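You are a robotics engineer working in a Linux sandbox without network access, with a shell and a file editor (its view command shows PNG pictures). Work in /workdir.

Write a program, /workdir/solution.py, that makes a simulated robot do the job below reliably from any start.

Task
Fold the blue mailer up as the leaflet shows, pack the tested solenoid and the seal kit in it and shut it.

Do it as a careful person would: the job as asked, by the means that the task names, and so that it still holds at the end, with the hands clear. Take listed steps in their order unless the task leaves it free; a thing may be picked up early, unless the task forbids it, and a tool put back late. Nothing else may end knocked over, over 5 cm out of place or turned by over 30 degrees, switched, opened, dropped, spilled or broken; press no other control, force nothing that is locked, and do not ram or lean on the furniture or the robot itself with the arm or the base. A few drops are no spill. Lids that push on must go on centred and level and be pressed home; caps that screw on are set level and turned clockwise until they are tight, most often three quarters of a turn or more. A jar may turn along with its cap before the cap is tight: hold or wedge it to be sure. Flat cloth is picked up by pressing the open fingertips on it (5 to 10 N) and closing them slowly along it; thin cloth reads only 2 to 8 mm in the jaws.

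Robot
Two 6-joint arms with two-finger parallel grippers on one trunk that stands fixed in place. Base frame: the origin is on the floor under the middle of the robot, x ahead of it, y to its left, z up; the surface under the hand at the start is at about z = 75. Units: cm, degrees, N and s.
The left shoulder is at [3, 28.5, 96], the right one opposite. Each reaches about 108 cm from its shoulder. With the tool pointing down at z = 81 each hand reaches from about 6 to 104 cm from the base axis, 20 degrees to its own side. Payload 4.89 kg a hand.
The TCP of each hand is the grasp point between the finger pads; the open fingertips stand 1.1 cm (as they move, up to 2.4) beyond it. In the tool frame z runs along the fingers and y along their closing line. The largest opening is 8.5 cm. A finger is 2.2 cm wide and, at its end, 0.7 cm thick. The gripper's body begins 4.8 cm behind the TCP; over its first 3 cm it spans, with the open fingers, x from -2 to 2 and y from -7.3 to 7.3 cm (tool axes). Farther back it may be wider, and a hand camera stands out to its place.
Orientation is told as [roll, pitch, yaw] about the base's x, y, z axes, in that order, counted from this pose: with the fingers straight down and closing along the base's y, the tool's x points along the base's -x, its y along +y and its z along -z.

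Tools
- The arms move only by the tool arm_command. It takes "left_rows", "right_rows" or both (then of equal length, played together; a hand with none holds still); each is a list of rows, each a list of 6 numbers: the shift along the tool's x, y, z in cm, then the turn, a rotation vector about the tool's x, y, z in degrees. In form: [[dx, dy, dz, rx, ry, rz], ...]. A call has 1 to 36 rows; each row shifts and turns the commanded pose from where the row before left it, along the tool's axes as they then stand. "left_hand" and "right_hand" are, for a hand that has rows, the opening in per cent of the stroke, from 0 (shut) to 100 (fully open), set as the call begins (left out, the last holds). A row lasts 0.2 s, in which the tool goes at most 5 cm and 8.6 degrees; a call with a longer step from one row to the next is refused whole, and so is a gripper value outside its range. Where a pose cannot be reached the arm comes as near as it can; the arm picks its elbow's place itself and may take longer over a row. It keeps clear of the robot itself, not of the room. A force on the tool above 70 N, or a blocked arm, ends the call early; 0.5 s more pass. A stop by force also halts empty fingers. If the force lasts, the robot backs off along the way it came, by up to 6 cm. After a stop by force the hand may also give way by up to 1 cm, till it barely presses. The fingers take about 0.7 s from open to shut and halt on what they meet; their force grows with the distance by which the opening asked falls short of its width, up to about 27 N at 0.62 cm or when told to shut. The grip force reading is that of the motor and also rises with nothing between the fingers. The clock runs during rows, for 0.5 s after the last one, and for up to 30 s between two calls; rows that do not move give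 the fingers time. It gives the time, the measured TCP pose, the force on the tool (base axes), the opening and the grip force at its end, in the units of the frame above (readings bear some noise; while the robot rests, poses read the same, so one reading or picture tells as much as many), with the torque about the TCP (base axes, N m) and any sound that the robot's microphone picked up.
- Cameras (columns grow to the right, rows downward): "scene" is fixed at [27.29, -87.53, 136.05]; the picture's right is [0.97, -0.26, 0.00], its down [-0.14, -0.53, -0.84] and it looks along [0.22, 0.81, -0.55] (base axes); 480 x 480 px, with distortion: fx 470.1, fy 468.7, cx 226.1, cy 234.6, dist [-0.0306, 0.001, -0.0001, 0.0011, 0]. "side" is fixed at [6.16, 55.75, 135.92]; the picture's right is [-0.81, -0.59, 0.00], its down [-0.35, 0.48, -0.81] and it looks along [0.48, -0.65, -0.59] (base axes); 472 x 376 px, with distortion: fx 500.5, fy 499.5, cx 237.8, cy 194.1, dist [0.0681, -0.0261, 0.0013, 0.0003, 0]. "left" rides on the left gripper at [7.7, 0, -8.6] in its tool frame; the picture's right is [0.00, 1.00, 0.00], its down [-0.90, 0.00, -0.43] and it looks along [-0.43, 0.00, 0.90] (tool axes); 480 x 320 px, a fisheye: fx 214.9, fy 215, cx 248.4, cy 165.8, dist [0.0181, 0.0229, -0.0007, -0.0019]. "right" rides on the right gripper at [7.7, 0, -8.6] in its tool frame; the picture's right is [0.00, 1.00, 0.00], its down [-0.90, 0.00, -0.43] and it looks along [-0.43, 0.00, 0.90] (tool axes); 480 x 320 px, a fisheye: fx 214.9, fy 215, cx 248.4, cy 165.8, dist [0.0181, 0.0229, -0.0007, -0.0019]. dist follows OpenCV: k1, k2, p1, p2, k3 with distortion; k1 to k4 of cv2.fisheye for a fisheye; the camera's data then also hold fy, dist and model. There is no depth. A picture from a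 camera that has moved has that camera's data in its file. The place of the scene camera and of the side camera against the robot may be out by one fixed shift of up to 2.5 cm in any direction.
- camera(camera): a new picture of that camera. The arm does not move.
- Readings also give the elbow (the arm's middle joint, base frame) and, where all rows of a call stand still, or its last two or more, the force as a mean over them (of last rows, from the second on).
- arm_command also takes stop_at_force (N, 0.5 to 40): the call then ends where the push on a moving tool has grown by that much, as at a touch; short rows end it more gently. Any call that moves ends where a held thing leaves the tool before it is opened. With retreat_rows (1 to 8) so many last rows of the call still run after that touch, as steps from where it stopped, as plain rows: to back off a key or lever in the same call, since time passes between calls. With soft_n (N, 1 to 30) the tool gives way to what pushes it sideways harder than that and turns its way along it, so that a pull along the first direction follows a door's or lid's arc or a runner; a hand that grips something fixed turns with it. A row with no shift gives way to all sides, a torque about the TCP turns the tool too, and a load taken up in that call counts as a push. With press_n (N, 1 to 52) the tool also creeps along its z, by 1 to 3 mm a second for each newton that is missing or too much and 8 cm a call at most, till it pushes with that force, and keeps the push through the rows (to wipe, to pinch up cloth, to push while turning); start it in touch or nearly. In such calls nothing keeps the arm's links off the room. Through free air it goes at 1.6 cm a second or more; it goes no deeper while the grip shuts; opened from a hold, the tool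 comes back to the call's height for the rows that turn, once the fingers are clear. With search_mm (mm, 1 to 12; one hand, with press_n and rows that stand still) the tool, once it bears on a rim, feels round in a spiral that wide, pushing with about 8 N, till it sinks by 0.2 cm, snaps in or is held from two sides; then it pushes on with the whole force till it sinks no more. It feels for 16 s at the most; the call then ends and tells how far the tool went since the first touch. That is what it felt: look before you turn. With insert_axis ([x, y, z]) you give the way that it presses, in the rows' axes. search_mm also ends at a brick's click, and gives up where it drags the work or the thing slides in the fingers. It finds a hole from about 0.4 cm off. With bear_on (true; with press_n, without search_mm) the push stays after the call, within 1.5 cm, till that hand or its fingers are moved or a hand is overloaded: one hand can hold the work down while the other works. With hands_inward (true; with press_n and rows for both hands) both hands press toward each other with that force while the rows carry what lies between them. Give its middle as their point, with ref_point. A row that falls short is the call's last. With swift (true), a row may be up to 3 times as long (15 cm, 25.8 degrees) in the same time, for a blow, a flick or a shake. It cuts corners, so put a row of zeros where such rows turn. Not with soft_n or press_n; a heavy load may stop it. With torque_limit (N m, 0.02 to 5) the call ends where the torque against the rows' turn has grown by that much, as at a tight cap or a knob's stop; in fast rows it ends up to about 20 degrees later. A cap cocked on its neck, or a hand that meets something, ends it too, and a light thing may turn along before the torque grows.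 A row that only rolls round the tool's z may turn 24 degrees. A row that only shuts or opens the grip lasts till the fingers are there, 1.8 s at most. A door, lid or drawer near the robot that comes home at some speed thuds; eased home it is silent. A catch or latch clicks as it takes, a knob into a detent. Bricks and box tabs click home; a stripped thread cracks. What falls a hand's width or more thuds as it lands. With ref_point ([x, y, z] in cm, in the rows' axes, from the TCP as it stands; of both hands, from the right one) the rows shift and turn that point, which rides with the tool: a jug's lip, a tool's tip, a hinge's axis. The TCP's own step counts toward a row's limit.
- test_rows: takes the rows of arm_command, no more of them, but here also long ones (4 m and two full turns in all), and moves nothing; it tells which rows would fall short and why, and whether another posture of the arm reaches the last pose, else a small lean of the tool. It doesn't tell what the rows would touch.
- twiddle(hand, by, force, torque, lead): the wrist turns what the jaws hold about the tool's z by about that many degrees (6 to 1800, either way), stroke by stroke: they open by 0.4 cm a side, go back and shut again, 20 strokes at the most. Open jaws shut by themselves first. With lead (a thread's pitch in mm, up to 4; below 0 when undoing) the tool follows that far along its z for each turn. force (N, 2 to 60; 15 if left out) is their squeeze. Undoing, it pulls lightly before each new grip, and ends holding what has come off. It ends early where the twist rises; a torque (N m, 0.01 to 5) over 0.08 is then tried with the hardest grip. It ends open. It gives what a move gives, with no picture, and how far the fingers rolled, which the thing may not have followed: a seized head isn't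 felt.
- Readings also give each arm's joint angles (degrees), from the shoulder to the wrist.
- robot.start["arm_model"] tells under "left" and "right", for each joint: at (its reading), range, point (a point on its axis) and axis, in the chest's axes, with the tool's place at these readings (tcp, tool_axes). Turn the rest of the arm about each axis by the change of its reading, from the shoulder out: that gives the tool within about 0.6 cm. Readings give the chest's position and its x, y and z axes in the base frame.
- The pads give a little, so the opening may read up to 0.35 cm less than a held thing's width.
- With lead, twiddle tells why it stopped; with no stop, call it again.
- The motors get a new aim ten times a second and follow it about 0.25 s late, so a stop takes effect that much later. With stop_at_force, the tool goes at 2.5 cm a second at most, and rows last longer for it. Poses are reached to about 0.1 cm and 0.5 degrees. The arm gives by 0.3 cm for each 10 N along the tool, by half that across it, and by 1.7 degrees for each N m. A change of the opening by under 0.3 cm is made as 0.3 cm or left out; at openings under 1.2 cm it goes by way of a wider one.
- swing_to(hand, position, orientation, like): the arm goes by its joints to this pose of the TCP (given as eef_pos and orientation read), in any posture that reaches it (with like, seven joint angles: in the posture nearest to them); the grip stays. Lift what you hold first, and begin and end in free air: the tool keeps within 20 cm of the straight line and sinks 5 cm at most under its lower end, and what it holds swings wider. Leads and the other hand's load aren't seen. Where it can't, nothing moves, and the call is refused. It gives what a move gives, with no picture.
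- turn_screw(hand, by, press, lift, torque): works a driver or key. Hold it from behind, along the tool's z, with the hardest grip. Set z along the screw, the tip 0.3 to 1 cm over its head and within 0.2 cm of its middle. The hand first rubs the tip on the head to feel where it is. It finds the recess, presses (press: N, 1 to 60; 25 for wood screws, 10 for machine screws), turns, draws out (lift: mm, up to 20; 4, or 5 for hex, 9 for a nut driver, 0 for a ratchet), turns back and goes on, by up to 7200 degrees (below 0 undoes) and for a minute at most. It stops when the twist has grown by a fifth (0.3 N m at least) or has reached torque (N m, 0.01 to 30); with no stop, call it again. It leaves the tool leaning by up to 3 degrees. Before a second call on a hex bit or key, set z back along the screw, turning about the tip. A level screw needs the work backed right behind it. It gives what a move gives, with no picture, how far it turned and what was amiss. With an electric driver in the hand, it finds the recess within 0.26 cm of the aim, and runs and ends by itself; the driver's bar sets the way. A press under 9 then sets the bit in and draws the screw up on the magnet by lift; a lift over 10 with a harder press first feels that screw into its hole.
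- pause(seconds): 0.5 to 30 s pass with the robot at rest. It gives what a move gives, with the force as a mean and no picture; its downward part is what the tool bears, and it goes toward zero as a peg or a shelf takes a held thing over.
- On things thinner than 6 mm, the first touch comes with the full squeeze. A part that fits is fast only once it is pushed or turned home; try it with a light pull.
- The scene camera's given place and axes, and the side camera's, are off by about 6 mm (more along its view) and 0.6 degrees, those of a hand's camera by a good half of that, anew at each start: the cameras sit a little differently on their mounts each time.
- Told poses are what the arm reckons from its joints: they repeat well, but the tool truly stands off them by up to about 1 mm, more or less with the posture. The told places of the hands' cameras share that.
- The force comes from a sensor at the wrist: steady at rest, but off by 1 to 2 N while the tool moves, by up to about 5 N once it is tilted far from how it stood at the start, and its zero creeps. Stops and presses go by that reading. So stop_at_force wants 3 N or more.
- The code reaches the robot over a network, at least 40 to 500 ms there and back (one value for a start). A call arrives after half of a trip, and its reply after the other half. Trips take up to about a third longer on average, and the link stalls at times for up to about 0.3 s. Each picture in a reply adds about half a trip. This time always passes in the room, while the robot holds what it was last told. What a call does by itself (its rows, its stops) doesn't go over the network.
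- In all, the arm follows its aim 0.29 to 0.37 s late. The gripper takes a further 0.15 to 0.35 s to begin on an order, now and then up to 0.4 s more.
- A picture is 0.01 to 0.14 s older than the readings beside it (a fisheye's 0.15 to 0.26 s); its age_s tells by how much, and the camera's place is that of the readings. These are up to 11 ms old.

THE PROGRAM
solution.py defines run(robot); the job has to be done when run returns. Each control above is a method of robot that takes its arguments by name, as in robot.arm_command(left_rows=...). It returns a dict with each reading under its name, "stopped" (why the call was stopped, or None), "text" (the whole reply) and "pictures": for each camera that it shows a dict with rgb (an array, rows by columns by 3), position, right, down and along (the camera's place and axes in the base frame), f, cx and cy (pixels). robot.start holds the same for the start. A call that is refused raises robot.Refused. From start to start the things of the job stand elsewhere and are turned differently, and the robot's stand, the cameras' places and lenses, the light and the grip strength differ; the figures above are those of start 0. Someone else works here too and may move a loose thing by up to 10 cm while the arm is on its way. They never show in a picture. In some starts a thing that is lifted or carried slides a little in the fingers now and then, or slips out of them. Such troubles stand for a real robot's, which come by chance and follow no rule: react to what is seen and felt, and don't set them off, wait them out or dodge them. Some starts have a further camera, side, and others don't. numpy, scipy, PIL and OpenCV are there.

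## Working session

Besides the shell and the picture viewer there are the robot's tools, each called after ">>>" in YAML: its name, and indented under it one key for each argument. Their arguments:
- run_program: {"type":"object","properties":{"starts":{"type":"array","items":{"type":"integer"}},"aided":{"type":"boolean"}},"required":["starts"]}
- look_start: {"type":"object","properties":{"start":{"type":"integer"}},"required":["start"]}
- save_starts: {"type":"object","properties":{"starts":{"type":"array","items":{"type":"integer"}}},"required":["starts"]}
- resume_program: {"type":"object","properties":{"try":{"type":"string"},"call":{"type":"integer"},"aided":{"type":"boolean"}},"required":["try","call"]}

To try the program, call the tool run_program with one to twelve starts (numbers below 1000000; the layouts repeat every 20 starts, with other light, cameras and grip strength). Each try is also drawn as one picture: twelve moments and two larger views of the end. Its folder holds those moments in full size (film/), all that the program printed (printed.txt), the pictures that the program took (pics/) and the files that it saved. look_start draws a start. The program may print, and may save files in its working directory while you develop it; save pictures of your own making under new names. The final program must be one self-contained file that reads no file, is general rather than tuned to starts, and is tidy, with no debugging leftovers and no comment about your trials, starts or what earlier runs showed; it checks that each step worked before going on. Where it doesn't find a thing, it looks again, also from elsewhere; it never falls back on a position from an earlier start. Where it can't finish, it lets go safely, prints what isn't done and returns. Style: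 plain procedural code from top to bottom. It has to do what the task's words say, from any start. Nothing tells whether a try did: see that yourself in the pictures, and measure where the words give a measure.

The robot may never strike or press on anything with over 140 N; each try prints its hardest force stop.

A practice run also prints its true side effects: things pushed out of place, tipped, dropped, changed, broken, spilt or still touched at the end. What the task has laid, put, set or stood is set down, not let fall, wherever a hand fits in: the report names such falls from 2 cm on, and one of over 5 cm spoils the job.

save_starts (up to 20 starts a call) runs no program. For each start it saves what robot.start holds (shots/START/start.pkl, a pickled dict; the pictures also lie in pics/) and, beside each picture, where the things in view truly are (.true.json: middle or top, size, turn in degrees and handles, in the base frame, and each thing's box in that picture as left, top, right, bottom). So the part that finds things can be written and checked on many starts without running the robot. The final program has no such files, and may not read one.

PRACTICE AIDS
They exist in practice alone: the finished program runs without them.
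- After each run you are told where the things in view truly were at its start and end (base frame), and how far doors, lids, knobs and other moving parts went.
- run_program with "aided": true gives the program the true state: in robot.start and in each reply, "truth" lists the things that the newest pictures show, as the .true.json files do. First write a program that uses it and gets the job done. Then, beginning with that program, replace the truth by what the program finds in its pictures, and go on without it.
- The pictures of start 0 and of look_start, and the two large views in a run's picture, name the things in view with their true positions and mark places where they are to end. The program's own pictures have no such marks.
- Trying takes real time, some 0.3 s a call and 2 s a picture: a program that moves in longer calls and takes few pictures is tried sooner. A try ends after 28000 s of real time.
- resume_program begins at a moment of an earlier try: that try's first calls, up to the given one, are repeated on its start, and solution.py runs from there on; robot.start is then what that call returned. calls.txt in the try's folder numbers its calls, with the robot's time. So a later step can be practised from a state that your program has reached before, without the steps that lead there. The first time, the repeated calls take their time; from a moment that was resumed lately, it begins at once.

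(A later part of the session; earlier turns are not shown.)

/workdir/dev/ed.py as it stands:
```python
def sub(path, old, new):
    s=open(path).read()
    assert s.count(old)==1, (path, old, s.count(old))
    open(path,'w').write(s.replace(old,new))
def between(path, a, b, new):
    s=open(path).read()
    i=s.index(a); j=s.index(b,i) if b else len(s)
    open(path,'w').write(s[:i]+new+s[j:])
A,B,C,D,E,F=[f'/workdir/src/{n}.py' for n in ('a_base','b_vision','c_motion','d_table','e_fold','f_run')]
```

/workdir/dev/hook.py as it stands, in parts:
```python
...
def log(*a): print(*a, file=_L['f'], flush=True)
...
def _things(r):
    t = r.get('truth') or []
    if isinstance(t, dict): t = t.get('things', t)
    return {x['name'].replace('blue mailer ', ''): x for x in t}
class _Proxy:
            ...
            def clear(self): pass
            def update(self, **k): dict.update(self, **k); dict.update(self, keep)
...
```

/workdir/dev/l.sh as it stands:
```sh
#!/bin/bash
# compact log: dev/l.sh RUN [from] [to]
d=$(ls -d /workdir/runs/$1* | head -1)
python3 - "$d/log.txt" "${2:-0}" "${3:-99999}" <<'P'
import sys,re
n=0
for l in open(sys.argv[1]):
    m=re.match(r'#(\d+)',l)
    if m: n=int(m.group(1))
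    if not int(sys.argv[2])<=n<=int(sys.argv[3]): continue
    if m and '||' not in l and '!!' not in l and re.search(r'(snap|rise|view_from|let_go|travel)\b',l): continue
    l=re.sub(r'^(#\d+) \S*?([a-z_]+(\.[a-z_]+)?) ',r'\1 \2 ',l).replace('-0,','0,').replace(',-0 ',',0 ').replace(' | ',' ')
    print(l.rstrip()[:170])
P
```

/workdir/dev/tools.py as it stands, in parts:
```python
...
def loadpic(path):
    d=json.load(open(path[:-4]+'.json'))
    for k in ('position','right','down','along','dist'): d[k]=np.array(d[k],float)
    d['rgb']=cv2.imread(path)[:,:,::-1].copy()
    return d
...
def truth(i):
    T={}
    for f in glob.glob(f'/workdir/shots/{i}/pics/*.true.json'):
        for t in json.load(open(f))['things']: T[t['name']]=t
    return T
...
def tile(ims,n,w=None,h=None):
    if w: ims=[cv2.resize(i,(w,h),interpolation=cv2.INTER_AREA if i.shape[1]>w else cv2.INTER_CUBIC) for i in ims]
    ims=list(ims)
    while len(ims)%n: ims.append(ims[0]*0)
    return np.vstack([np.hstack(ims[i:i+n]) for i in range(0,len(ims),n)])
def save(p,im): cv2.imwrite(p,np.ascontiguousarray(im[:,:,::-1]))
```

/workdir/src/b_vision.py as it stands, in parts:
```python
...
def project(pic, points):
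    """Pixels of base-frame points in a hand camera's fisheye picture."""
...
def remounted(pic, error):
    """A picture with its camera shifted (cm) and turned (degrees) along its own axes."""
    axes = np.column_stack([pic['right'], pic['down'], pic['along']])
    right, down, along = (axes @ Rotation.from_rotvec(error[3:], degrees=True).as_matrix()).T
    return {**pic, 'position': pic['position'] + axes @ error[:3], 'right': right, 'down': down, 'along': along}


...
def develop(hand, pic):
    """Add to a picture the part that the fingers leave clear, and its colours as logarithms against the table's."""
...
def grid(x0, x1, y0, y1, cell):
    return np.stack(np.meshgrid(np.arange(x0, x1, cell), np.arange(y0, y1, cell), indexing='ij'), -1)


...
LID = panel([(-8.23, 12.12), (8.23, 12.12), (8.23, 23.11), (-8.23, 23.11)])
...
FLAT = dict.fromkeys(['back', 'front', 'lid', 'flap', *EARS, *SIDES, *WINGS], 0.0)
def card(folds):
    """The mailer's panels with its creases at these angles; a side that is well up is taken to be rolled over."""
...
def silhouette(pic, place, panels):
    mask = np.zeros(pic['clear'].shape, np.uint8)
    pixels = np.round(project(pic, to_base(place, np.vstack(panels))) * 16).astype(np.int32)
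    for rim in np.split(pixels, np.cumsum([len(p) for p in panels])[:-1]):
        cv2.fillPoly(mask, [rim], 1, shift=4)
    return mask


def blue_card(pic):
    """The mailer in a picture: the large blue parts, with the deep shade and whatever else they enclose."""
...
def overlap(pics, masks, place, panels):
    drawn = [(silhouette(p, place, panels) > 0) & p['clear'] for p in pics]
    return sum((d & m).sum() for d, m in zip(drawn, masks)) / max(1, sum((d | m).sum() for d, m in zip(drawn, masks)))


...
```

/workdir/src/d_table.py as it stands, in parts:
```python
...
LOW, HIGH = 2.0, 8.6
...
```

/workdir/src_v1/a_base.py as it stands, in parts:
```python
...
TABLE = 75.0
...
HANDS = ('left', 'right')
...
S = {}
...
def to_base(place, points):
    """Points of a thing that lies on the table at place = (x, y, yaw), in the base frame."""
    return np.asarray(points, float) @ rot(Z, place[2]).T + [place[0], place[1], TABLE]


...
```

```bash
cd /workdir; cat dev/tools.py; cat > dev/t9.py <<'P'
# show blue masks of pictures: t9.py RUN pic pic ...
import sys; sys.path.insert(0,'/workdir/dev')
from tools import loadpic, glob
exec(''.join(open(f'/workdir/src/{n}.py').read() for n in ('a_base','b_vision')))
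run=sys.argv[1]; files=sorted(glob.glob(f'/workdir/runs/{run}/pics/*.png'))
for f in [f for f in files if not f.split('/')[-1].startswith('000')][:2]: develop('left' if 'left' in f else 'right',loadpic(f))
out=[]
for n in sys.argv[2:]:
    f=[f for f in files if f.split('/')[-1].startswith(n)][0]
    p=develop('left' if 'left' in f else 'right',loadpic(f)); im=p['rgb'].copy()
    for m,c in ((p['blue'],(255,255,0)),(blue_card(p),(255,0,0))):
        cs,_=cv2.findContours(m.astype(np.uint8),cv2.RETR_LIST,cv2.CHAIN_APPROX_NONE); cv2.drawContours(im,cs,-1,c,1)
    out.append(im[:230])
cv2.imwrite('/workdir/tmp_a.png',np.vstack([np.hstack(out[i:i+2]) for i in range(0,len(out),2)])[...,::-1])
P
python3 dev/t9.py 054_start19 002 003 064 065
```

```text
import json, glob, pickle, numpy as np, cv2
def loadpic(path):
    d=json.load(open(path[:-4]+'.json'))
    for k in ('position','right','down','along','dist'): d[k]=np.array(d[k],float)
    d['rgb']=cv2.imread(path)[:,:,::-1].copy()
    return d
def project(pic,P):
    P=np.asarray(P,float); sh=P.shape[:-1]; P=P.reshape(-1,3)-pic['position']
    x,y,z=P@pic['right'],P@pic['down'],P@pic['along']
    k=pic['dist']
    if pic['model']=='fisheye':
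        r=np.hypot(x,y)+1e-9; th=np.arctan2(r,z); t2=th*th
        td=th*(1+t2*(k[0]+t2*(k[1]+t2*(k[2]+t2*k[3]))))
        u,v=td*x/r,td*y/r
    else:
        z=np.maximum(z,1e-3); a,b=x/z,y/z; r2=a*a+b*b; g=1+r2*(k[0]+r2*(k[1]+r2*k[4]))
        u=a*g+2*k[2]*a*b+k[3]*(r2+2*a*a); v=b*g+k[2]*(r2+2*b*b)+2*k[3]*a*b
    return np.stack([pic['f']*u+pic['cx'],pic['fy']*v+pic['cy']],-1).reshape(*sh,2)
def rays(pic,uv):
    uv=np.asarray(uv,float).reshape(-1,1,2)
    K=np.array([[pic['f'],0,pic['cx']],[0,pic['fy'],pic['cy']],[0,0,1]])
    n=(cv2.fisheye.undistortPoints(uv,K,pic['dist']) if pic['model']=='fisheye' else cv2.undistortPoints(uv,K,pic['dist'])).reshape(-1,2)
    d=n[:,:1]*pic['right']+n[:,1:]*pic['down']+pic['along']
    return d/np.linalg.norm(d,axis=1,keepdims=True)
def onplane(pic,uv,z):
    d=rays(pic,uv); return pic['position']+d*((z-pic['position'][2])/d[:,2:])
def truth(i):
    T={}
    for f in glob.glob(f'/workdir/shots/{i}/pics/*.true.json'):
        for t in json.load(open(f))['things']: T[t['name']]=t
    return T
def start(i): return pickle.load(open(f'/workdir/shots/{i}/start.pkl','rb'))
def ortho(pic,x0,x1,y0,y1,res,z=75):
    X,Y=np.meshgrid(np.arange(x1,x0,-res),np.arange(y1,y0,-res),indexing='ij')
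    uv=project(pic,np.stack([X,Y,X*0+z],-1)).astype(np.float32)
    return cv2.remap(pic['rgb'],uv[...,0],uv[...,1],cv2.INTER_CUBIC)
def tile(ims,n,w=None,h=None):
    if w: ims=[cv2.resize(i,(w,h),interpolation=cv2.INTER_AREA if i.shape[1]>w else cv2.INTER_CUBIC) for i in ims]
    ims=list(ims)
    while len(ims)%n: ims.append(ims[0]*0)
    return np.vstack([np.hstack(ims[i:i+n]) for i in range(0,len(ims),n)])
def save(p,im): cv2.imwrite(p,np.ascontiguousarray(im[:,:,::-1]))
```

View /workdir/tmp_a.png

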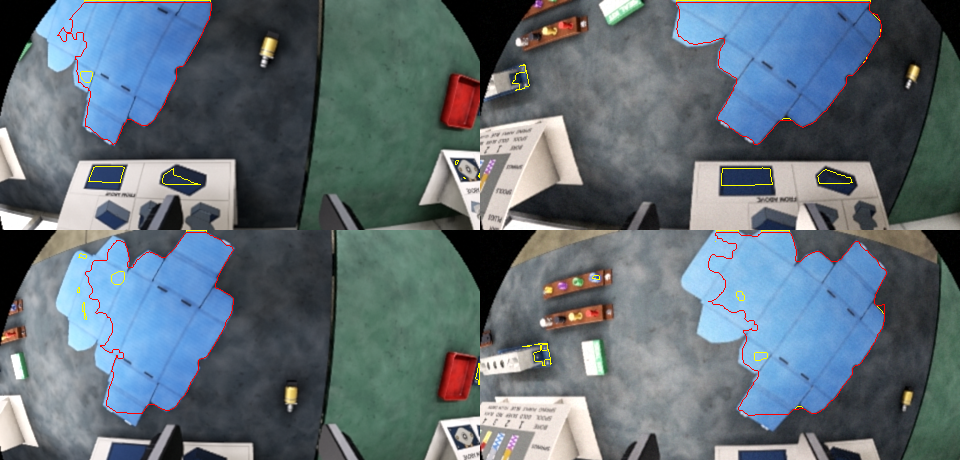

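```bash
cd /workdir; ls shots | tr '\n' ' '; ls shots/19/pics; ls runs | tr '\n' ' '
```

```text
0 1 10 11 12 13 14 15 16 17 18 19 2 3 4 5 6 7 8 9 000_left.json
000_left.png
000_left.true.json
000_right.json
000_right.png
000_right.true.json
000_scene.json
000_scene.png
000_scene.true.json
000_side.json
000_side.png
000_side.true.json
002_start2 003_start0 004_start14 005_start14 006_start14 007_start14 008_start14 009_start14 010_start14 011_start14 012_start14 013_start14 014_start14 015_start2 016_start2 017_start2 018_start2 019_start14 020_start14 021_start14 022_start14 023_start14 024_start14 025_start14 026_start14 027_start14 028_start14 029_start14 030_start14 031_start14 032_start14 033_start14 034_start14 035_start14 036_start14 037_start14 038_start21 038_start37 039_start21 039_start22 039_start23 039_start26 039_start29 039_start30 039_start35 039_start37 039_start38 039_start39 040_start14 041_start14 042_start14 043_start14 044_start14 045_start14 046_start14 047_start14 048_start14 049_start14 050_start0 050_start17 050_start2 050_start3 051_start2 052_start1 052_start10 052_start11 052_start16 052_start3 052_start6 053_start16 053_start17 053_start3 053_start6 054_start17 054_start19 054_start3 054_start6 
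```

>>> save_starts:
  starts: [59,79,99,119,43,46,57,45,51,62,84,107,128,150,173,195,218,232,249,254]

```text
shots/59: start.pkl, pics/000_scene.true.json, pics/000_right.true.json, pics/000_left.true.json, pics/000_side.true.json
shots/79: start.pkl, pics/000_scene.true.json, pics/000_right.true.json, pics/000_left.true.json, pics/000_side.true.json
shots/99: start.pkl, pics/000_scene.true.json, pics/000_right.true.json, pics/000_left.true.json, pics/000_side.true.json
shots/119: start.pkl, pics/000_scene.true.json, pics/000_right.true.json, pics/000_left.true.json, pics/000_side.true.json
shots/43: start.pkl, pics/000_scene.true.json, pics/000_right.true.json, pics/000_left.true.json, pics/000_side.true.json
shots/46: start.pkl, pics/000_scene.true.json, pics/000_right.true.json, pics/000_left.true.json, pics/000_side.true.json
shots/57: start.pkl, pics/000_scene.true.json, pics/000_right.true.json, pics/000_left.true.json, pics/000_side.true.json
shots/45: start.pkl, pics/000_scene.true.json, pics/000_right.true.json, pics/000_left.true.json, pics/000_side.true.json
shots/51: start.pkl, pics/000_scene.true.json, pics/000_right.true.json, pics/000_left.true.json, pics/000_side.true.json
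shots/62: start.pkl, pics/000_scene.true.json, pics/000_right.true.json, pics/000_left.true.json, pics/000_side.true.json
shots/84: start.pkl, pics/000_scene.true.json, pics/000_right.true.json, pics/000_left.true.json, pics/000_side.true.json
shots/107: start.pkl, pics/000_scene.true.json, pics/000_right.true.json, pics/000_left.true.json, pics/000_side.true.json
shots/128: start.pkl, pics/000_scene.true.json, pics/000_right.true.json, pics/000_left.true.json, pics/000_side.true.json
shots/150: start.pkl, pics/000_scene.true.json, pics/000_right.true.json, pics/000_left.true.json, pics/000_side.true.json
shots/173: start.pkl, pics/000_scene.true.json, pics/000_right.true.json, pics/000_left.true.json, pics/000_side.true.json
shots/195: start.pkl, pics/000_scene.true.json, pics/000_right.true.json, pics/000_left.true.json, pics/000_side.true.json
shots/218: start.pkl, pics/000_scene.true.json, pics/000_right.true.json, pics/000_left.true.json, pics/000_side.true.json
shots/232: start.pkl, pics/000_scene.true.json, pics/000_right.true.json, pics/000_left.true.json, pics/000_side.true.json
shots/249: start.pkl, pics/000_scene.true.json, pics/000_right.true.json, pics/000_left.true.json, pics/000_side.true.json
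shots/254: start.pkl, pics/000_scene.true.json, pics/000_right.true.json, pics/000_left.true.json, pics/000_side.true.json
```

```bash
cd /workdir; cat > dev/t10.py <<'P'
# colour statistics of card and surroundings in start pictures
import sys,os; sys.path.insert(0,'/workdir/dev')
from tools import loadpic, glob, truth, tile
exec(''.join(open(f'/workdir/src/{n}.py').read() for n in ('a_base','b_vision')))
rows=[]
for s in sorted(map(int,os.listdir('/workdir/shots'))):
    m=truth(s)['blue mailer']; place=np.array([*m['centre'][:2],m['yaw']]); out=f'{s:3d}'
    for h in HANDS:
        S.clear(); p=develop(h,loadpic(f'/workdir/shots/{s}/pics/000_{h}.png'))
        sil=silhouette(p,place,card(FLAT)); k=np.ones((5,5),np.uint8)
        inn=(cv2.erode(sil,k)>0)&p['clear']; ring=(cv2.dilate(sil,k,iterations=8)>0)&~(cv2.dilate(sil,k,iterations=2)>0)&p['clear']
        if inn.sum()<800: out+=' |'+' '*52; continue
        t=p['tone']; br=t[...,2]-t[...,0]; bg=t[...,2]-t[...,1]
        iou=overlap([p],[blue_card(p)],place,card(FLAT))
        out+=' | %.2f B%3d in br %.2f %.2f bg %.2f %.2f out br %.2f bg %.2f'%(iou,np.percentile(p['rgb'][inn][:,2],95),*np.percentile(br[inn],[2,50]),*np.percentile(bg[inn],[2,50]),np.percentile(br[ring],95),np.percentile(bg[ring],95))
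    print(out.replace('0.','.'))
P
python3 dev/t10.py
```

```text
  0 | .96 B192 in br .65 .78 bg .30 .37 out br .06 bg .03 | .97 B228 in br .64 .76 bg .30 .37 out br .04 bg .02
  1 | .94 B221 in br .64 .76 bg .29 .35 out br .13 bg .07 | .96 B199 in br .55 .69 bg .24 .31 out br .06 bg .03
  2 | .96 B230 in br .64 .78 bg .29 .39 out br .06 bg .03 | .96 B204 in br .62 .75 bg .27 .35 out br .04 bg .02
  3 | .97 B209 in br .60 .71 bg .28 .33 out br .06 bg .03 | .92 B201 in br .57 .70 bg .27 .32 out br .15 bg .08
  4 | .96 B214 in br .50 .64 bg .20 .27 out br .05 bg .02 | .96 B213 in br .52 .65 bg .21 .27 out br .07 bg .04
  5 | .95 B240 in br .47 .61 bg .17 .24 out br .05 bg .02 | .76 B255 in br .33 .50 bg .04 .14 out br .05 bg .02
  6 | .98 B178 in br .68 .82 bg .34 .40 out br .06 bg .02 | .97 B207 in br .60 .76 bg .27 .36 out br .06 bg .04
  7 | .96 B249 in br .40 .70 bg .15 .32 out br .06 bg .03 | .94 B230 in br .45 .72 bg .18 .32 out br .05 bg .02
  8 | .93 B175 in br .70 .82 bg .35 .41 out br .05 bg .03 | .96 B241 in br .67 .79 bg .33 .38 out br .04 bg .02
  9 | .95 B219 in br .53 .66 bg .21 .29 out br .08 bg .04 | .96 B200 in br .53 .68 bg .22 .30 out br .04 bg .02
 10 | .96 B255 in br .50 .69 bg .17 .31 out br .06 bg .03 | .96 B212 in br .57 .72 bg .23 .31 out br .12 bg .06
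 11 | .94 B207 in br .47 .75 bg .19 .37 out br .06 bg .03 | .93 B249 in br .51 .76 bg .20 .35 out br .12 bg .05
 12 | .93 B254 in br .59 .73 bg .25 .34 out br .07 bg .03 | .96 B223 in br .59 .71 bg .26 .33 out br .04 bg .02
 13 | .92 B226 in br .63 .75 bg .29 .35 out br .16 bg .08 | .94 B203 in br .69 .81 bg .31 .37 out br .23 bg .11
 14 | .95 B198 in br .58 .75 bg .28 .36 out br .06 bg .03 | .96 B239 in br .56 .69 bg .24 .31 out br .04 bg .02
 15 | .97 B221 in br .56 .68 bg .24 .31 out br .06 bg .03 | .97 B215 in br .54 .66 bg .23 .29 out br .04 bg .02
 16 | .95 B188 in br .62 .76 bg .28 .36 out br .05 bg .02 | .96 B215 in br .58 .71 bg .26 .33 out br .03 bg .01
 17 | .97 B252 in br .50 .70 bg .19 .32 out br .06 bg .03 | .97 B207 in br .58 .75 bg .25 .37 out br .06 bg .03
 18 | .93 B247 in br .39 .58 bg .16 .24 out br .04 bg .02 | .92 B255 in br .36 .55 bg .12 .22 out br .05 bg .02
 19 | .88 B252 in br .29 .59 bg .08 .25 out br .04 bg .02 | .93 B232 in br .37 .62 bg .14 .26 out br .10 bg .06
 43 | .82 B255 in br .80 .92 bg .35 .42 out br .41 bg .24 | .95 B233 in br .42 .55 bg .14 .19 out br .06 bg .03
 45 | .96 B207 in br .46 .61 bg .18 .26 out br .05 bg .02 | .95 B232 in br .43 .57 bg .16 .23 out br .04 bg .02
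 46 | .95 B203 in br .60 .75 bg .27 .36 out br .06 bg .03 | .97 B216 in br .56 .71 bg .25 .33 out br .05 bg .02
 51 | .95 B225 in br .56 .70 bg .23 .32 out br .05 bg .02 | .96 B226 in br .49 .64 bg .18 .27 out br .04 bg .02
 57 | .96 B206 in br .54 .69 bg .22 .30 out br .06 bg .04 | .93 B220 in br .48 .66 bg .19 .29 out br .05 bg .02
 59 | .96 B182 in br .67 .81 bg .34 .42 out br .06 bg .04 | .95 B158 in br .74 .86 bg .39 .43 out br .05 bg .02
 62 | .93 B160 in br .63 .86 bg .28 .44 out br .10 bg .07 | .89 B155 in br .73 .90 bg .38 .45 out br .12 bg .08
 79 | .97 B195 in br .55 .74 bg .23 .36 out br .07 bg .03 | .96 B181 in br .53 .71 bg .22 .32 out br .05 bg .02
 84 | .39 B255 in br .49 .82 bg .11 .32 out br .46 bg .27 | .75 B238 in br .32 .49 bg .09 .16 out br .07 bg .04
 99 | .96 B216 in br .53 .67 bg .21 .29 out br .07 bg .03 | .97 B242 in br .51 .63 bg .18 .26 out br .04 bg .02
107 | .93 B218 in br .49 .70 bg .20 .33 out br .06 bg .03 | .95 B223 in br .48 .67 bg .19 .30 out br .08 bg .04
119 | .88 B255 in br .29 .57 bg .05 .24 out br .05 bg .02 | .96 B228 in br .43 .59 bg .16 .24 out br .05 bg .02
128 | .95 B204 in br .55 .68 bg .23 .30 out br .06 bg .02 | .96 B222 in br .52 .67 bg .20 .29 out br .07 bg .04
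150 | .83 B219 in br .79 .97 bg .42 .47 out br .41 bg .24 | .94 B204 in br .45 .62 bg .19 .25 out br .06 bg .03
173 | .97 B234 in br .59 .73 bg .26 .34 out br .09 bg .05 | .95 B226 in br .57 .72 bg .26 .34 out br .13 bg .06
195 | .87 B246 in br .80 .96 bg .37 .46 out br .40 bg .23 | .96 B246 in br .46 .61 bg .17 .25 out br .06 bg .03
218 | .92 B255 in br .39 .63 bg .10 .27 out br .08 bg .04 | .95 B255 in br .49 .66 bg .19 .29 out br .10 bg .06
232 | .96 B234 in br .47 .61 bg .19 .26 out br .07 bg .03 | .96 B224 in br .43 .55 bg .17 .22 out br .04 bg .02
249 | .96 B242 in br .40 .58 bg .15 .24 out br .05 bg .03 | .96 B244 in br .40 .56 bg .16 .22 out br .06 bg .04
254 | .96 B198 in br .60 .75 bg .27 .35 out br .06 bg .03 | .97 B183 in br .58 .70 bg .25 .30 out br .03 bg .01
```

```bash
cd /workdir; python3 -c "
import sys; sys.path.insert(0,'dev')
from tools import *
ims=[loadpic(f'shots/{s}/pics/000_{h}.png')['rgb'][:230] for s,h in ((43,'left'),(84,'left'),(84,'right'),(150,'left'),(195,'left'),(5,'right'),(62,'right'),(119,'left'),(218,'left'))]
save('tmp_a.png',tile(ims,3))"
```

```text
(no output)
```

View /workdir/tmp_a.png

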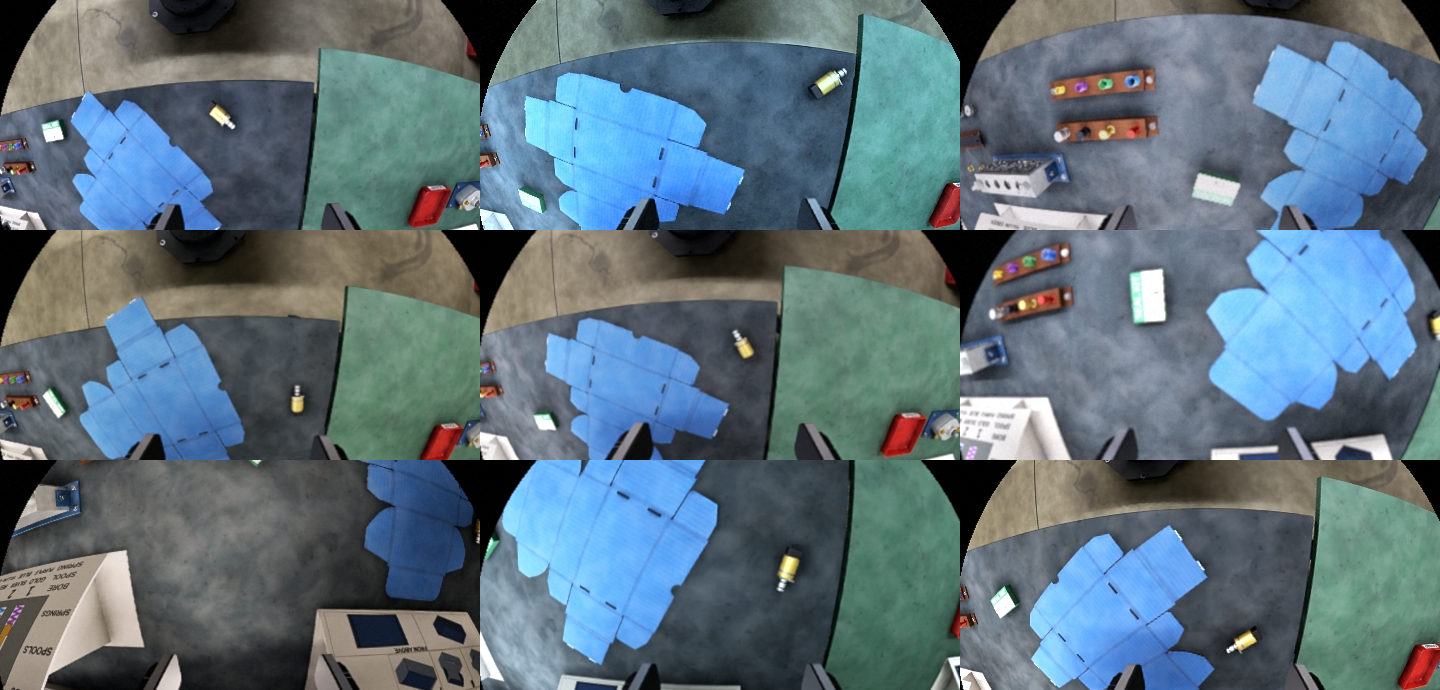

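```bash
cd /workdir; cat > dev/e1.py <<'P'
from ed import *
between(B,"def develop(hand, pic):","def grid(",'''def table_tint(pic, tone):
    """The table's tint in a picture: that of the work area, where the mailer does not cover it."""
    area = grid(46, 68, -40, 28, 0.5).reshape(-1, 2)
    cols, rows = project(pic, np.column_stack([area, np.full(len(area), TABLE)])).astype(int).T
    rows, cols = rows.clip(0, len(tone) - 1), cols.clip(0, tone.shape[1] - 1)
    tints = (tone - tone.mean(2, keepdims=True))[rows, cols][pic['clear'][rows, cols]]
    blueness = tints[:, 2] - tints[:, 0]
    return np.median(tints[abs(blueness - np.percentile(blueness, 20)) < 0.12], axis=0)


def develop(hand, pic):
    """Add to a picture the part that the fingers leave clear, and its colours as logarithms against the table's."""
    pic = remounted({k: np.asarray(v) for k, v in pic.items()}, S.get((hand, 'mount'), np.zeros(6)))
    pic['hand'] = hand
    rows, cols = np.indices(pic['rgb'].shape[:2])
    x, y = (cols - pic['cx']) / pic['f'], (rows - pic['cy']) / pic['fy']
    angle = np.hypot(x, y) + 1e-9
    pic['clear'] = (angle < 1.08) & (y * np.tan(np.minimum(angle, 1.5)) / angle < 0.09) & (rows > 1)
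    rgb = cv2.GaussianBlur(pic['rgb'].astype(np.float32), (0, 0), 0.7)
    tone = np.log(rgb + 8)
    if (hand, 'tint') not in S:
        S[hand, 'tint'] = table_tint(pic, tone)
    tone -= S[hand, 'tint']
    pic['tone'] = tone - np.median(tone[pic['clear'] & (np.ptp(tone, axis=2) < 0.15)])
    glare = np.clip((rgb[..., 2] - 150) / 90, 0, 1)
    blue = (tone[..., 2] - tone[..., 0] > 0.4 - 0.22 * glare) & (tone[..., 2] - tone[..., 1] > 0.1 - 0.17 * glare)
    pic['blue'] = cv2.morphologyEx((blue & pic['clear']).astype(np.uint8), cv2.MORPH_CLOSE, np.ones((5, 5), np.uint8))
    return pic


''')
P
cd dev; python3 e1.py; cd ..; python3 dev/t10.py | awk '{print}' | cut -c1-125 | awk -F'|' '{split($2,a," ");split($3,b," "); if (a[1]<.93||b[1]<.93||a[4+1]+0<.4||b[5]+0<.4) print}'; python3 dev/t9.py 054_start19 002 003 064 065
```

```text
  3 | .98 B209 in br .58 .69 bg .27 .32 out br .04 bg .02 | .92 B201 in br .56 .68 bg .26 .31 out br .13 bg .07
  5 | .96 B240 in br .47 .60 bg .17 .24 out br .04 bg .02 | .98 B255 in br .32 .49 bg .03 .14 out br .04 bg .02
  6 | .00 B178 in br -.07 .06 bg -.03 .03 out br -.70 bg -.35 | .97 B207 in br .59 .75 bg .26 .36 out br .05 bg .03
 16 | .00 B188 in br -.10 .04 bg -.06 .02 out br -.67 bg -.32 | .96 B215 in br .56 .70 bg .25 .32 out br .02 bg .01
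 18 | .95 B247 in br .38 .56 bg .16 .24 out br .03 bg .01 | .96 B255 in br .35 .55 bg .11 .22 out br .04 bg .01
 19 | .97 B252 in br .31 .61 bg .09 .26 out br .06 bg .03 | .98 B232 in br .34 .59 bg .12 .24 out br .07 bg .05
 62 | .92 B160 in br .63 .86 bg .28 .43 out br .10 bg .07 | .89 B155 in br .72 .89 bg .37 .45 out br .11 bg .08
 84 | .87 B255 in br .10 .42 bg -.12 .08 out br .07 bg .03 | .97 B238 in br .30 .47 bg .08 .16 out br .06 bg .03
119 | .98 B255 in br .30 .58 bg .05 .23 out br .06 bg .02 | .96 B228 in br .43 .59 bg .16 .24 out br .05 bg .02
150 | .91 B219 in br .42 .59 bg .20 .24 out br .04 bg .02 | .94 B204 in br .44 .61 bg .18 .25 out br .04 bg .02
218 | .96 B255 in br .38 .61 bg .10 .27 out br .07 bg .04 | .95 B255 in br .44 .61 bg .16 .26 out br .06 bg .03
249 | .97 B242 in br .42 .60 bg .17 .25 out br .07 bg .04 | .97 B244 in br .39 .56 bg .16 .22 out br .06 bg .03
```

View /workdir/tmp_a.png

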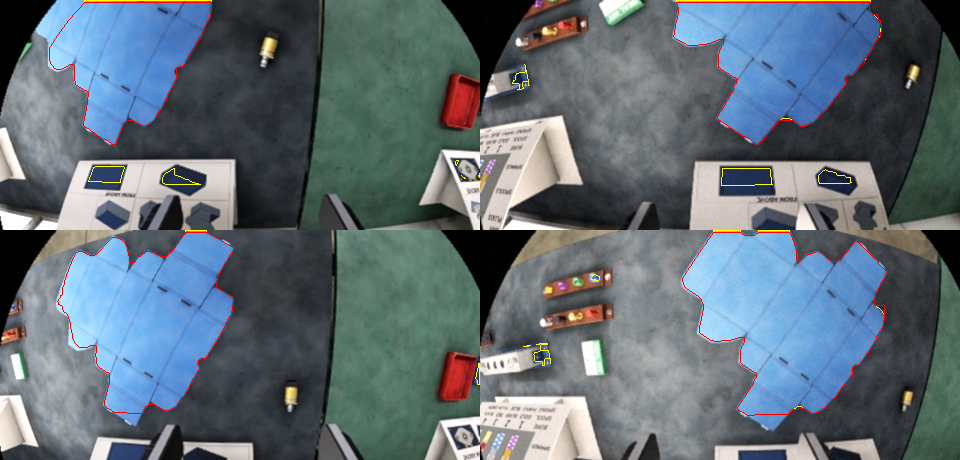

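```bash
cd /workdir; cat > dev/e1.py <<'P'
from ed import *
sub(B,"np.percentile(blueness, 20)) < 0.12]","np.percentile(blueness[blueness < 0.6], 25)) < 0.12]")
sub(B,"area = grid(46, 68, -40, 28, 0.5)","area = grid(46, 68, -45, 30, 0.5)")
P
cd dev; python3 e1.py; cd ..; python3 dev/t10.py | cut -c1-125 | awk -F'|' '{split($2,a," ");split($3,b," "); if (a[1]<.93||b[1]<.93) print}'; cat > dev/t11.py <<'P'
import sys,os; sys.path.insert(0,'/workdir/dev')
from tools import loadpic, glob
exec(''.join(open(f'/workdir/src/{n}.py').read() for n in ('a_base','b_vision')))
out=''
for d in sorted(glob.glob('/workdir/runs/039*')+glob.glob('/workdir/runs/05[024]*')):
    fs=[f for f in sorted(glob.glob(d+'/pics/*.png')) if '/000_' not in f][:2]; S.clear(); out+=d.split('start')[1]+':'
    for f in fs:
        p=develop('left' if 'left' in f else 'right',loadpic(f)); m=blue_card(p).astype(np.uint8); k=np.ones((5,5),np.uint8)
        ring=(cv2.dilate(m,k,iterations=8)>0)&~(cv2.dilate(m,k,iterations=2)>0)&p['clear']; t=p['tone']; T=S[p['hand'],'tint']
        out+=' %.2f/%.2f'%(T[2]-T[0],np.median((t[...,2]-t[...,0])[ring]))
    out+=' | '
print(out.replace('0.','.'))
P
python3 dev/t11.py
```

```text
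  3 | .98 B209 in br .58 .69 bg .27 .32 out br .05 bg .02 | .92 B201 in br .56 .69 bg .26 .31 out br .14 bg .08
 62 | .92 B160 in br .63 .86 bg .28 .43 out br .10 bg .07 | .89 B155 in br .72 .90 bg .38 .45 out br .11 bg .08
 84 | .87 B255 in br .10 .43 bg -.13 .08 out br .07 bg .03 | .97 B238 in br .30 .48 bg .08 .16 out br .06 bg .03
150 | .91 B219 in br .42 .60 bg .20 .24 out br .04 bg .02 | .94 B204 in br .44 .61 bg .18 .25 out br .05 bg .02
21: .22/-.00 .20/-.01 | 22: .02/-.03 .02/-.02 | 23: .05/-.00 .04/-.00 | 26: .20/-.07 .15/-.05 | 29: .18/-.01 .17/-.00 | 30: .04/-.01 .01/-.01 | 35: .10/-.01 .17/-.01 | 37: .11/-.01 .11/.00 | 38: .17/-.01 .11/-.02 | 39: .30/.00 .15/.00 | 0: .03/-.00 .05/.00 | 17: .22/-.00 .20/.00 | 2: .30/.00 .15/-.01 | 3: .22/-.01 .11/-.01 | 1: .12/.00 .11/.00 | 10: .19/-.01 .20/-.01 | 11: .07/.07 .10/.07 | 16: .08/-.02 .14/-.02 | 3: .22/-.01 .11/-.01 | 6: .15/-.01 .22/-.00 | 17: .22/-.00 .20/.00 | 19: .14/.01 .09/.03 | 3: .22/-.01 .11/-.01 | 6: .15/-.00 .22/-.00 | 
```

```bash
cd /workdir; dev/l.sh 054_start3 | awk '/== fold the back/{c++} c>=1' | grep -E "==|@@|SETB|BW|LID" | head -50
```

```text
== fold the back wall up 65
  @@ mailer [ 54.07   2.13 -90.64] err [-0.23  0.13  0.36] mech [-0.23  0.12  0.35] b-0 f-0 0.963
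  @@ mailer [ 54.07   2.12 -90.64] err [-0.23  0.12  0.36] mech [-0.23  0.13  0.36]  0.964
  @@ mailer [ 54.07   2.13 -90.64] err [-0.23  0.13  0.36] mech [-0.23  0.12  0.36]  0.963
#76 pry.press l -0.2,30.2,1.3 F-1,17,0 || LID=3 TF=4
#78 pry.press l -0.2,29.8,3.4 F-3,18,3 || LID=7 TF=14
#79 pry.press l -0.2,28.6,4.1 F-2,14,8 || LID=-0 TF=43
#96 back_wall.carry_lid_over l -0.1,-8.8,13.9 F0,3,0 w0.29 || BW=135 LID=6 TF=-16
#97 back_wall.carry_lid_over l -0.0,9.5,19.5 F-1,0,0 w0.33 || BW=73 TF=25
#98 carry_lid_over.grip l -0.0,9.4,19.6 F0,0,0 w2.99 || LID=2 TF=8
#99 carry_lid_over.rise l -0.0,9.5,25.7 F-1,0,0 w2.99 || BW=65
#100 back_wall l -0.0,9.0,4.6 F2,1,0 || BW=82 TF=6
#101 back_wall.overfold l -0.1,1.8,4.3 F1,5,2 || BW=138 LBE=-4 RBE=-4
#102 back_wall.overfold l -0.0,1.4,3.9 F2,7,10 || BW=143 LBE=-12 RBE=-12
#103 back_wall.overfold l -0.1,1.3,3.5 F1,2,20 || BW=147 LBE=-21 RBE=-21
#104 back_wall.overfold l -0.0,1.3,3.1 F0,0,27 || BW=150 LBE=-31 RBE=-31
#105 back_wall.overfold l -0.0,1.3,2.6 F0,-2,36 || BW=155 LBE=-46 RBE=-46
#106 back_wall.overfold l 0.0,1.1,1.9 F0,-7,41 || BW=163 LBE=-76 RBE=-76
#107 back_wall.overfold l -0.0,7.7,5.4 F1,0,-1 || BW=94 LBE=-37 RBE=-37
  @@ mailer [ 53.87   2.35 -90.6 ] err [-0.23  0.05  0.4 ] mech [-0.03 -0.17  0.36] b77 lid30 f113 0.938
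  !!SETBACK the back wall does not stay up
== fold the back wall up 118
  @@ mailer [ 53.93   2.42 -90.47] err [-0.17  0.12  0.53] mech [-0.23  0.05  0.4 ] b75 f113 lid34 0.939
#127 back_wall.overfold l -0.0,1.7,4.2 F1,1,0 || BW=142
#128 back_wall.overfold l 0.0,1.1,3.5 F2,4,1 || BW=150
#129 back_wall.overfold l 0.1,1.1,3.0 F1,0,9 || BW=154 LBE=-50 RBE=-50
#130 back_wall.overfold l 0.1,1.1,2.3 F0,-1,13 || BW=160 LBE=-69 RBE=-69
#132 back_wall.overfold l 0.1,1.0,2.1 F-1,-3,24 || BW=162
#133 back_wall.overfold l -0.0,7.6,5.4 F1,0,0 || BW=98 LBE=-41 RBE=-41
  @@ mailer [ 53.92   2.37 -90.86] err [-0.18  0.17 -0.86] mech [-0.17  0.22 -0.47] b72 lid107 f5 0.920
  !!SETBACK the back wall does not stay up
== fold the back wall up 144
  @@ mailer [ 53.93   2.36 -90.8 ] err [-0.17  0.16 -0.8 ] mech [-0.18  0.17 -0.86] b79 f5 lid107 0.915
#153 back_wall.overfold l -0.0,1.6,4.1 F1,1,0 || BW=143
#154 back_wall.overfold l 0.0,1.1,3.5 F0,3,3 || BW=150
#155 back_wall.overfold l 0.0,1.0,2.9 F1,0,9 || BW=155 LBE=-53 RBE=-53
#156 back_wall.overfold l 0.0,1.0,2.3 F0,-2,12 || BW=160 LBE=-71 RBE=-71
#158 back_wall.overfold l -0.0,7.6,5.4 F1,0,0 || BW=98 LBE=-42 RBE=-42
  @@ mailer [ 53.92   2.29 -90.81] err [-0.18  0.09 -0.81] mech [-0.17  0.16 -0.8 ] b77 lid105 f5 0.925
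  !!SETBACK the back wall does not stay up
== fold the back wall up 169
  @@ mailer [ 54.02   2.37 -90.83] err [-0.08  0.17 -0.83] mech [-0.18  0.09 -0.81] b72 f5 lid107 0.919
#178 back_wall.overfold l -0.0,1.6,4.1 F1,1,0 || BW=142
#179 back_wall.overfold l 0.0,1.2,3.4 F1,4,1 || BW=150
#180 back_wall.overfold l 0.0,1.1,2.9 F1,0,8 || BW=154 LBE=-52 RBE=-52
#181 back_wall.overfold l 0.0,1.1,2.3 F0,-2,12 || BW=160 LBE=-70 RBE=-70
#183 back_wall.overfold l 0.0,7.6,5.4 F1,0,0 || BW=99 LBE=-42 RBE=-42
  @@ mailer [ 53.96   2.33 -90.76] err [-0.14  0.13 -0.76] mech [-0.08  0.17 -0.83] b78 lid111 f5 0.922
  !!SETBACK the back wall does not stay up
```

```bash
cd /workdir; cat > dev/lk.py <<'P'
# helpers: pictures of a run by call number, with the true folds at that call
import sys,time,pickle,re; sys.path.insert(0,'/workdir/dev')
from tools import loadpic, truth, glob, tile, save
exec(''.join(open(f'/workdir/src/{n}.py').read() for n in ('a_base','b_vision','c_motion','d_table')))
np.set_printoptions(precision=2,suppress=True,linewidth=200)
KEY=dict(BW='back',FW='front',LID='lid',TF='flap',LBE='left back ear',RBE='right back ear',LFE='left front ear',RFE='right front ear',LOW='left side',ROW='right side',LLW='left wing',RLW='right wing',LW='left wing',RW='right wing')
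def runpics(run):
    files=[f for f in sorted(glob.glob(f'/workdir/runs/{run}/pics/*.png'),key=lambda f:int(f.split('/')[-1].split('_')[0])) if '/000_' not in f]
    out=[]; folds=dict(FLAT); T={}; step=''; k=0
    for l in open(f'/workdir/runs/{run}/log.txt'):
        if l.startswith('=='): step=l[3:].strip()
        if not l.startswith('#'): continue
        for a,v in re.findall(r'([A-Z]{2,3})=(-?\d+)',l):
            if a in KEY: folds[KEY[a]]=float(v)
        for a,p,y in re.findall(r'(box|kit|sol)\[(.*?)\](-?\d+)',l):
            p=[float(x) for x in p.split(',')]; T[a]=np.array([p[0],p[1],float(y)]); T[a+'z']=p[2]
        if re.match(r'#\d+ \S*snap',l):
            out.append(dict(n=int(l[1:].split()[0]),who=l.split()[1],file=files[k],folds=dict(folds),T=dict(T),step=step)); k+=1
    return out
def prepare(run,P):
    S.clear(); f=sorted(glob.glob(f'/workdir/runs/{run}/S_*.pkl'),key=lambda f:int(f.split('_')[-1][:-4]))[-1]
    S.update(pickle.load(open(f,'rb')))
    for h in HANDS: S.pop((h,'tint'),None)
    for p in P[:2]: dev(p)
def dev(p): return develop('left' if 'left' in p['file'] else 'right',loadpic(p['file']))
def overlay(pic,place,folds,zoom=2,size=(150,200)):
    im=cv2.resize(pic['rgb'],None,fx=zoom,fy=zoom,interpolation=cv2.INTER_CUBIC)
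    cs,_=cv2.findContours(blue_card(pic).astype(np.uint8),cv2.RETR_LIST,cv2.CHAIN_APPROX_NONE); cv2.drawContours(im,[c*zoom+zoom//2 for c in cs],-1,(255,0,0),1)
    for p in card(folds): cv2.polylines(im,[np.round((project(pic,to_base(place,p))+.5)*zoom).astype(np.int32)],True,(255,255,0),1)
    c=project(pic,to_base(place,[0,2,6])); r0=int(np.clip(c[1]-size[0]/2,0,320-size[0])); c0=int(np.clip(c[0]-size[1]/2,0,480-size[1]))
    return im[r0*zoom:(r0+size[0])*zoom,c0*zoom:(c0+size[1])*zoom]
P
cat > dev/t12.py <<'P'
exec(open('/workdir/dev/lk.py').read())
run=sys.argv[1]; P=runpics(run); prepare(run,P); ims=[]
for n in sys.argv[2:]:
    for p in [p for p in P if p['n']>=int(n)][:2]:
        ims.append(overlay(dev(p),p['T']['box'],p['folds'],3,(160,220))); print(p['n'],p['T']['box'],{k:v for k,v in p['folds'].items() if v}, dev(p)['position'])
save('/workdir/tmp_a.png',tile(ims,2))
P
grep -o -E " [A-Z]{2,3}=" runs/053_start16/log.txt | sort | uniq | tr -d '\n'; python3 dev/t12.py 054_start3 112
```

```text
 BW= FW= LBE= LFE= LID= LIW= LLW= LOW= LWT= RBE= RFE= RIW= RLW= ROW= RWT= TF=115 [ 54.2   2.3 -91. ] {'back': 94.0, 'lid': 2.0, 'flap': 6.0, 'left back ear': -37.0, 'right back ear': -37.0} [ 52.14  21.51 117.63]
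116 [ 54.2   2.3 -91. ] {'back': 94.0, 'lid': 2.0, 'flap': 6.0, 'left back ear': -37.0, 'right back ear': -37.0} [ 52.45 -16.91 117.08]
```

View /workdir/tmp_a.png

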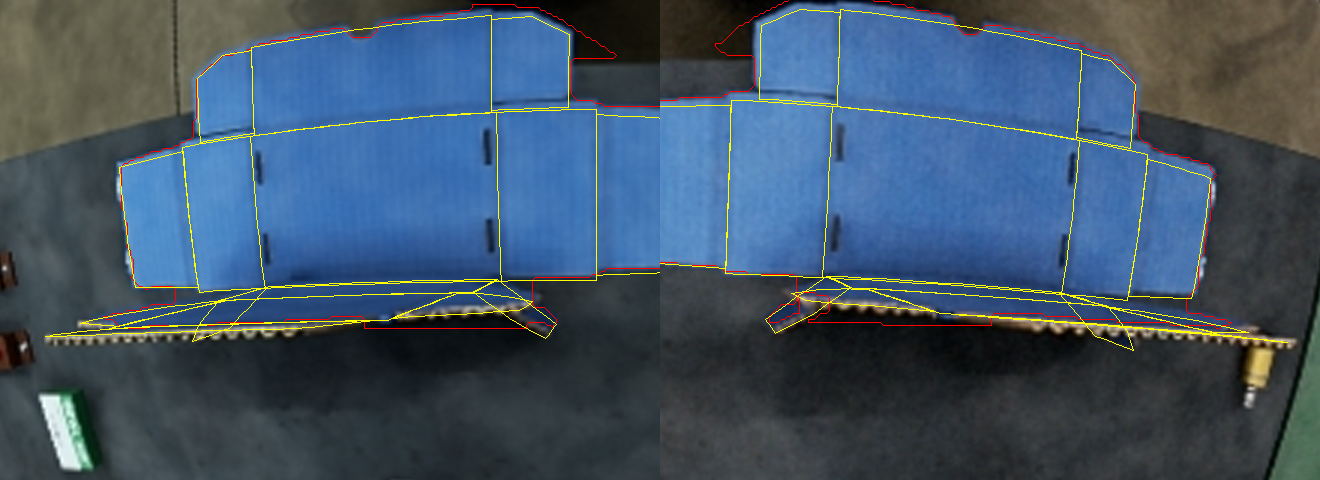

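```bash
cd /workdir; dev/l.sh 054_start6 | awk '/== pack the seal/{c++} c>=1' | cut -c1-150 | head -70
```

```text
== pack the seal kit 305
  @@ mailer [ 50.41   2.29 -89.82] err [ 0.41 -0.01  0.18] mech [ 0.41 -0.    0.18] b93 lid-4 f7 0.918
  @@ seal kit 0.46 [ 39.11  -7.26 -88.  ]
#306 pack.pick r 18.1,23.2,30.8 F0,0,-0
#307 pick.approach r 17.9,23.4,13.0 F0,0,0
#308 pick.approach r 17.9,23.4,10.0 F0,0,0
  @@ seal kit 0.85 [ 73.4  -15.65 168.  ]
#310 pack.pick r 18.0,23.1,4.9 F0,0,0 w8.04
#311 pick.approach r 18.0,23.2,0.3 F0,1,0 w8.04
#312 pick.grip r 18.0,23.2,0.2 F0,0,0 w4.68
#313 pack.pick r 18.0,23.1,1.9 F0,0,-1 w4.68 || kit[73.4,-15.6,77.6]168
#314 pack.carry r 18.0,23.2,2.0 F0,0,-1 w4.68
#315 pack.carry r 21.0,-0.3,1.9 F0,1,0 w4.68 || RLW=2 box[46.8,2.3,75.1]-111 kit[50.0,-18.7,77.5]180 sol[48.1,5.5,76.5]-110
#316 pack.carry r 21.0,-0.3,8.5 F0,0,-1 w4.68 || kit[49.9,-18.7,84.2]180
#317 pack.carry r 2.1,0.2,8.6 F0,0,0 w4.68 || BW=91 box[46.8,16.3,75.1]-114 kit[50.4,0.2,84.3]180 sol[48.3,18.8,76.5]-111
#318 pack.set_down r 2.1,0.2,1.4 F0,0,0 w4.68 || box[46.4,16.7,75.1]-116 kit[50.4,0.2,77.1]-180 sol[48.0,19.2,76.5]-113
#319 set_down.feel r 2.1,0.2,0.2 F0,1,1 w4.68 touch || kit[50.3,0.2,75.9]-180
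#320 set_down.grip r 2.1,0.2,0.2 F0,0,0 w5.56
#321 pack.set_down r 2.1,0.2,3.3 F0,0,0 w5.56
#323 pack r 24.1,0.1,11.7 F0,0,0 w5.56
  @@ mailer [  46.76   16.64 -116.95] err [ 0.46 -0.16  0.05] mech [  4.11 -14.51  27.18] b95 lid-2 f4 0.934
  @@ seal kit 0.52 [  47.21    8.94 -118.  ]
  !!SETBACK the seal kit is not to be seen in the mailer
#328 back_off.withdraw
#329 back_off.withdraw
== pack the seal kit 329
  @@ mailer [  46.96   16.58 -117.1 ] err [ 0.66 -0.22 -0.1 ] mech [ 0.46 -0.16  0.05] b96 lid-2 f2 0.931
  @@ seal kit 0.52 [  46.86    8.88 -120.  ]
#333 pack.pick r 13.1,10.5,30.8 F0,1,0
#334 pick.approach r 13.0,10.6,13.0 F0,0,-0
#335 pick.approach r 13.0,10.6,10.0 F0,0,0
  @@ seal kit 0.78 [  50.37    0.09 -180.  ]
#337 pack.pick r 13.0,10.7,4.9 F0,0,0 w8.04
#338 pick.approach r 13.0,10.7,0.1 F0,1,0 w8.04
#339 pick.grip r 13.0,10.7,0.2 F0,1,0 w4.68 || kit[50.3,0.2,75.9]180
#340 pack.pick r 13.0,10.7,1.8 F0,1,-1 w4.68 || kit[50.3,0.2,77.6]180
#341 pack.carry r 12.9,10.7,2.0 F0,0,-1 w4.68
#342 pack.carry r 21.0,-0.2,1.9 F0,0,0 w4.68 || box[43.3,17.7,75.1]-138 kit[36.9,-1.9,77.6]153 sol[45.7,19.5,76.5]-135
#343 pack.carry r 21.1,-0.2,8.5 F0,1,-1 w4.68 || kit[36.9,-1.9,84.2]153
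#344 pack.carry r 2.2,0.3,8.6 F0,1,0 w4.68 || box[50.3,30.5,75.1]-142 kit[45.9,14.7,84.3]153 sol[52.4,31.7,76.5]-136
#345 pack.set_down r 2.1,0.3,1.4 F0,0,0 w4.68 || box[50.2,31.1,75.1]-145 kit[46.0,14.7,77.2]153 sol[52.3,32.2,76.5]-138
#346 set_down.feel r 2.1,0.3,0.2 F1,1,0 w4.68 touch || kit[45.9,14.7,75.9]153
#347 set_down.grip r 2.1,0.3,0.2 F1,1,0 w5.69
#348 pack.set_down r 2.1,0.3,3.2 F0,1,0 w5.69
#350 pack r 24.2,0.2,11.6 F0,1,-1 w5.69
  @@ mailer [  50.32   30.85 -144.85] err [ 0.22 -0.35  0.15] mech [ -3.14 -14.62  27.9 ] b95 lid-1 f1 0.963
  @@ seal kit 0.49 [  47.42   23.55 -148.  ]
  !!SETBACK the seal kit is not to be seen in the mailer
#355 back_off.withdraw
#356 back_off.withdraw
== pack the seal kit 356
  @@ mailer [  50.33   30.79 -145.29] err [ 0.23 -0.41 -0.29] mech [ 0.22 -0.35  0.15] b95 lid-0 f1 0.951
  @@ seal kit 0.48 [  47.58   23.49 -146.  ]
#360 pack.pick l 12.8,10.8,30.9 F0,0,-0
#361 pick.approach l 12.8,10.8,13.0 F0,1,-0
#362 pick.approach l 12.8,10.8,10.0 F0,1,0
  @@ seal kit 0.75 [ 45.9  14.8 154. ]
#364 pack.pick l 12.7,10.8,4.9 F-1,1,0 w8.04
#365 pick.approach l 12.6,10.8,0.2 F0,1,0 w8.04
#366 pick.grip l 12.6,10.8,0.2 F0,0,3 w4.72
#367 pack.pick l 12.6,10.8,1.9 F0,0,0 w4.68 || kit[45.9,14.8,77.6]154
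#368 pack.carry l 12.6,10.8,1.9 F0,0,0 w4.68
#369 pack.carry l -21.0,-0.3,1.8 F0,1,-1 w4.68 || box[74.1,59.2,75.1]-152 kit[67.3,43.2,77.5]124 sol[76.5,59.7,76.5]-139
#370 pack.carry l -21.0,-0.3,8.5 F0,0,-1 w4.68 || kit[67.4,43.2,84.1]124
#371 pack.carry l 2.1,0.2,8.5 F-1,1,-1 w4.68 || kit[48.6,29.5,84.1]124
#372 pack.set_down l 2.1,0.2,1.3 F0,0,-1 w4.68 || kit[48.6,29.6,77.0]124
#373 set_down.feel l 2.1,0.2,0.3 F0,1,0 w4.68 touch || kit[48.6,29.7,75.9]124
#374 set_down.grip l 2.1,0.2,0.3 F0,1,0 w5.56
#375 pack.set_down l 2.1,0.1,3.2 F0,0,0 w5.56
#377 pack l -19.9,0.2,11.6 F0,1,0 w5.56
```

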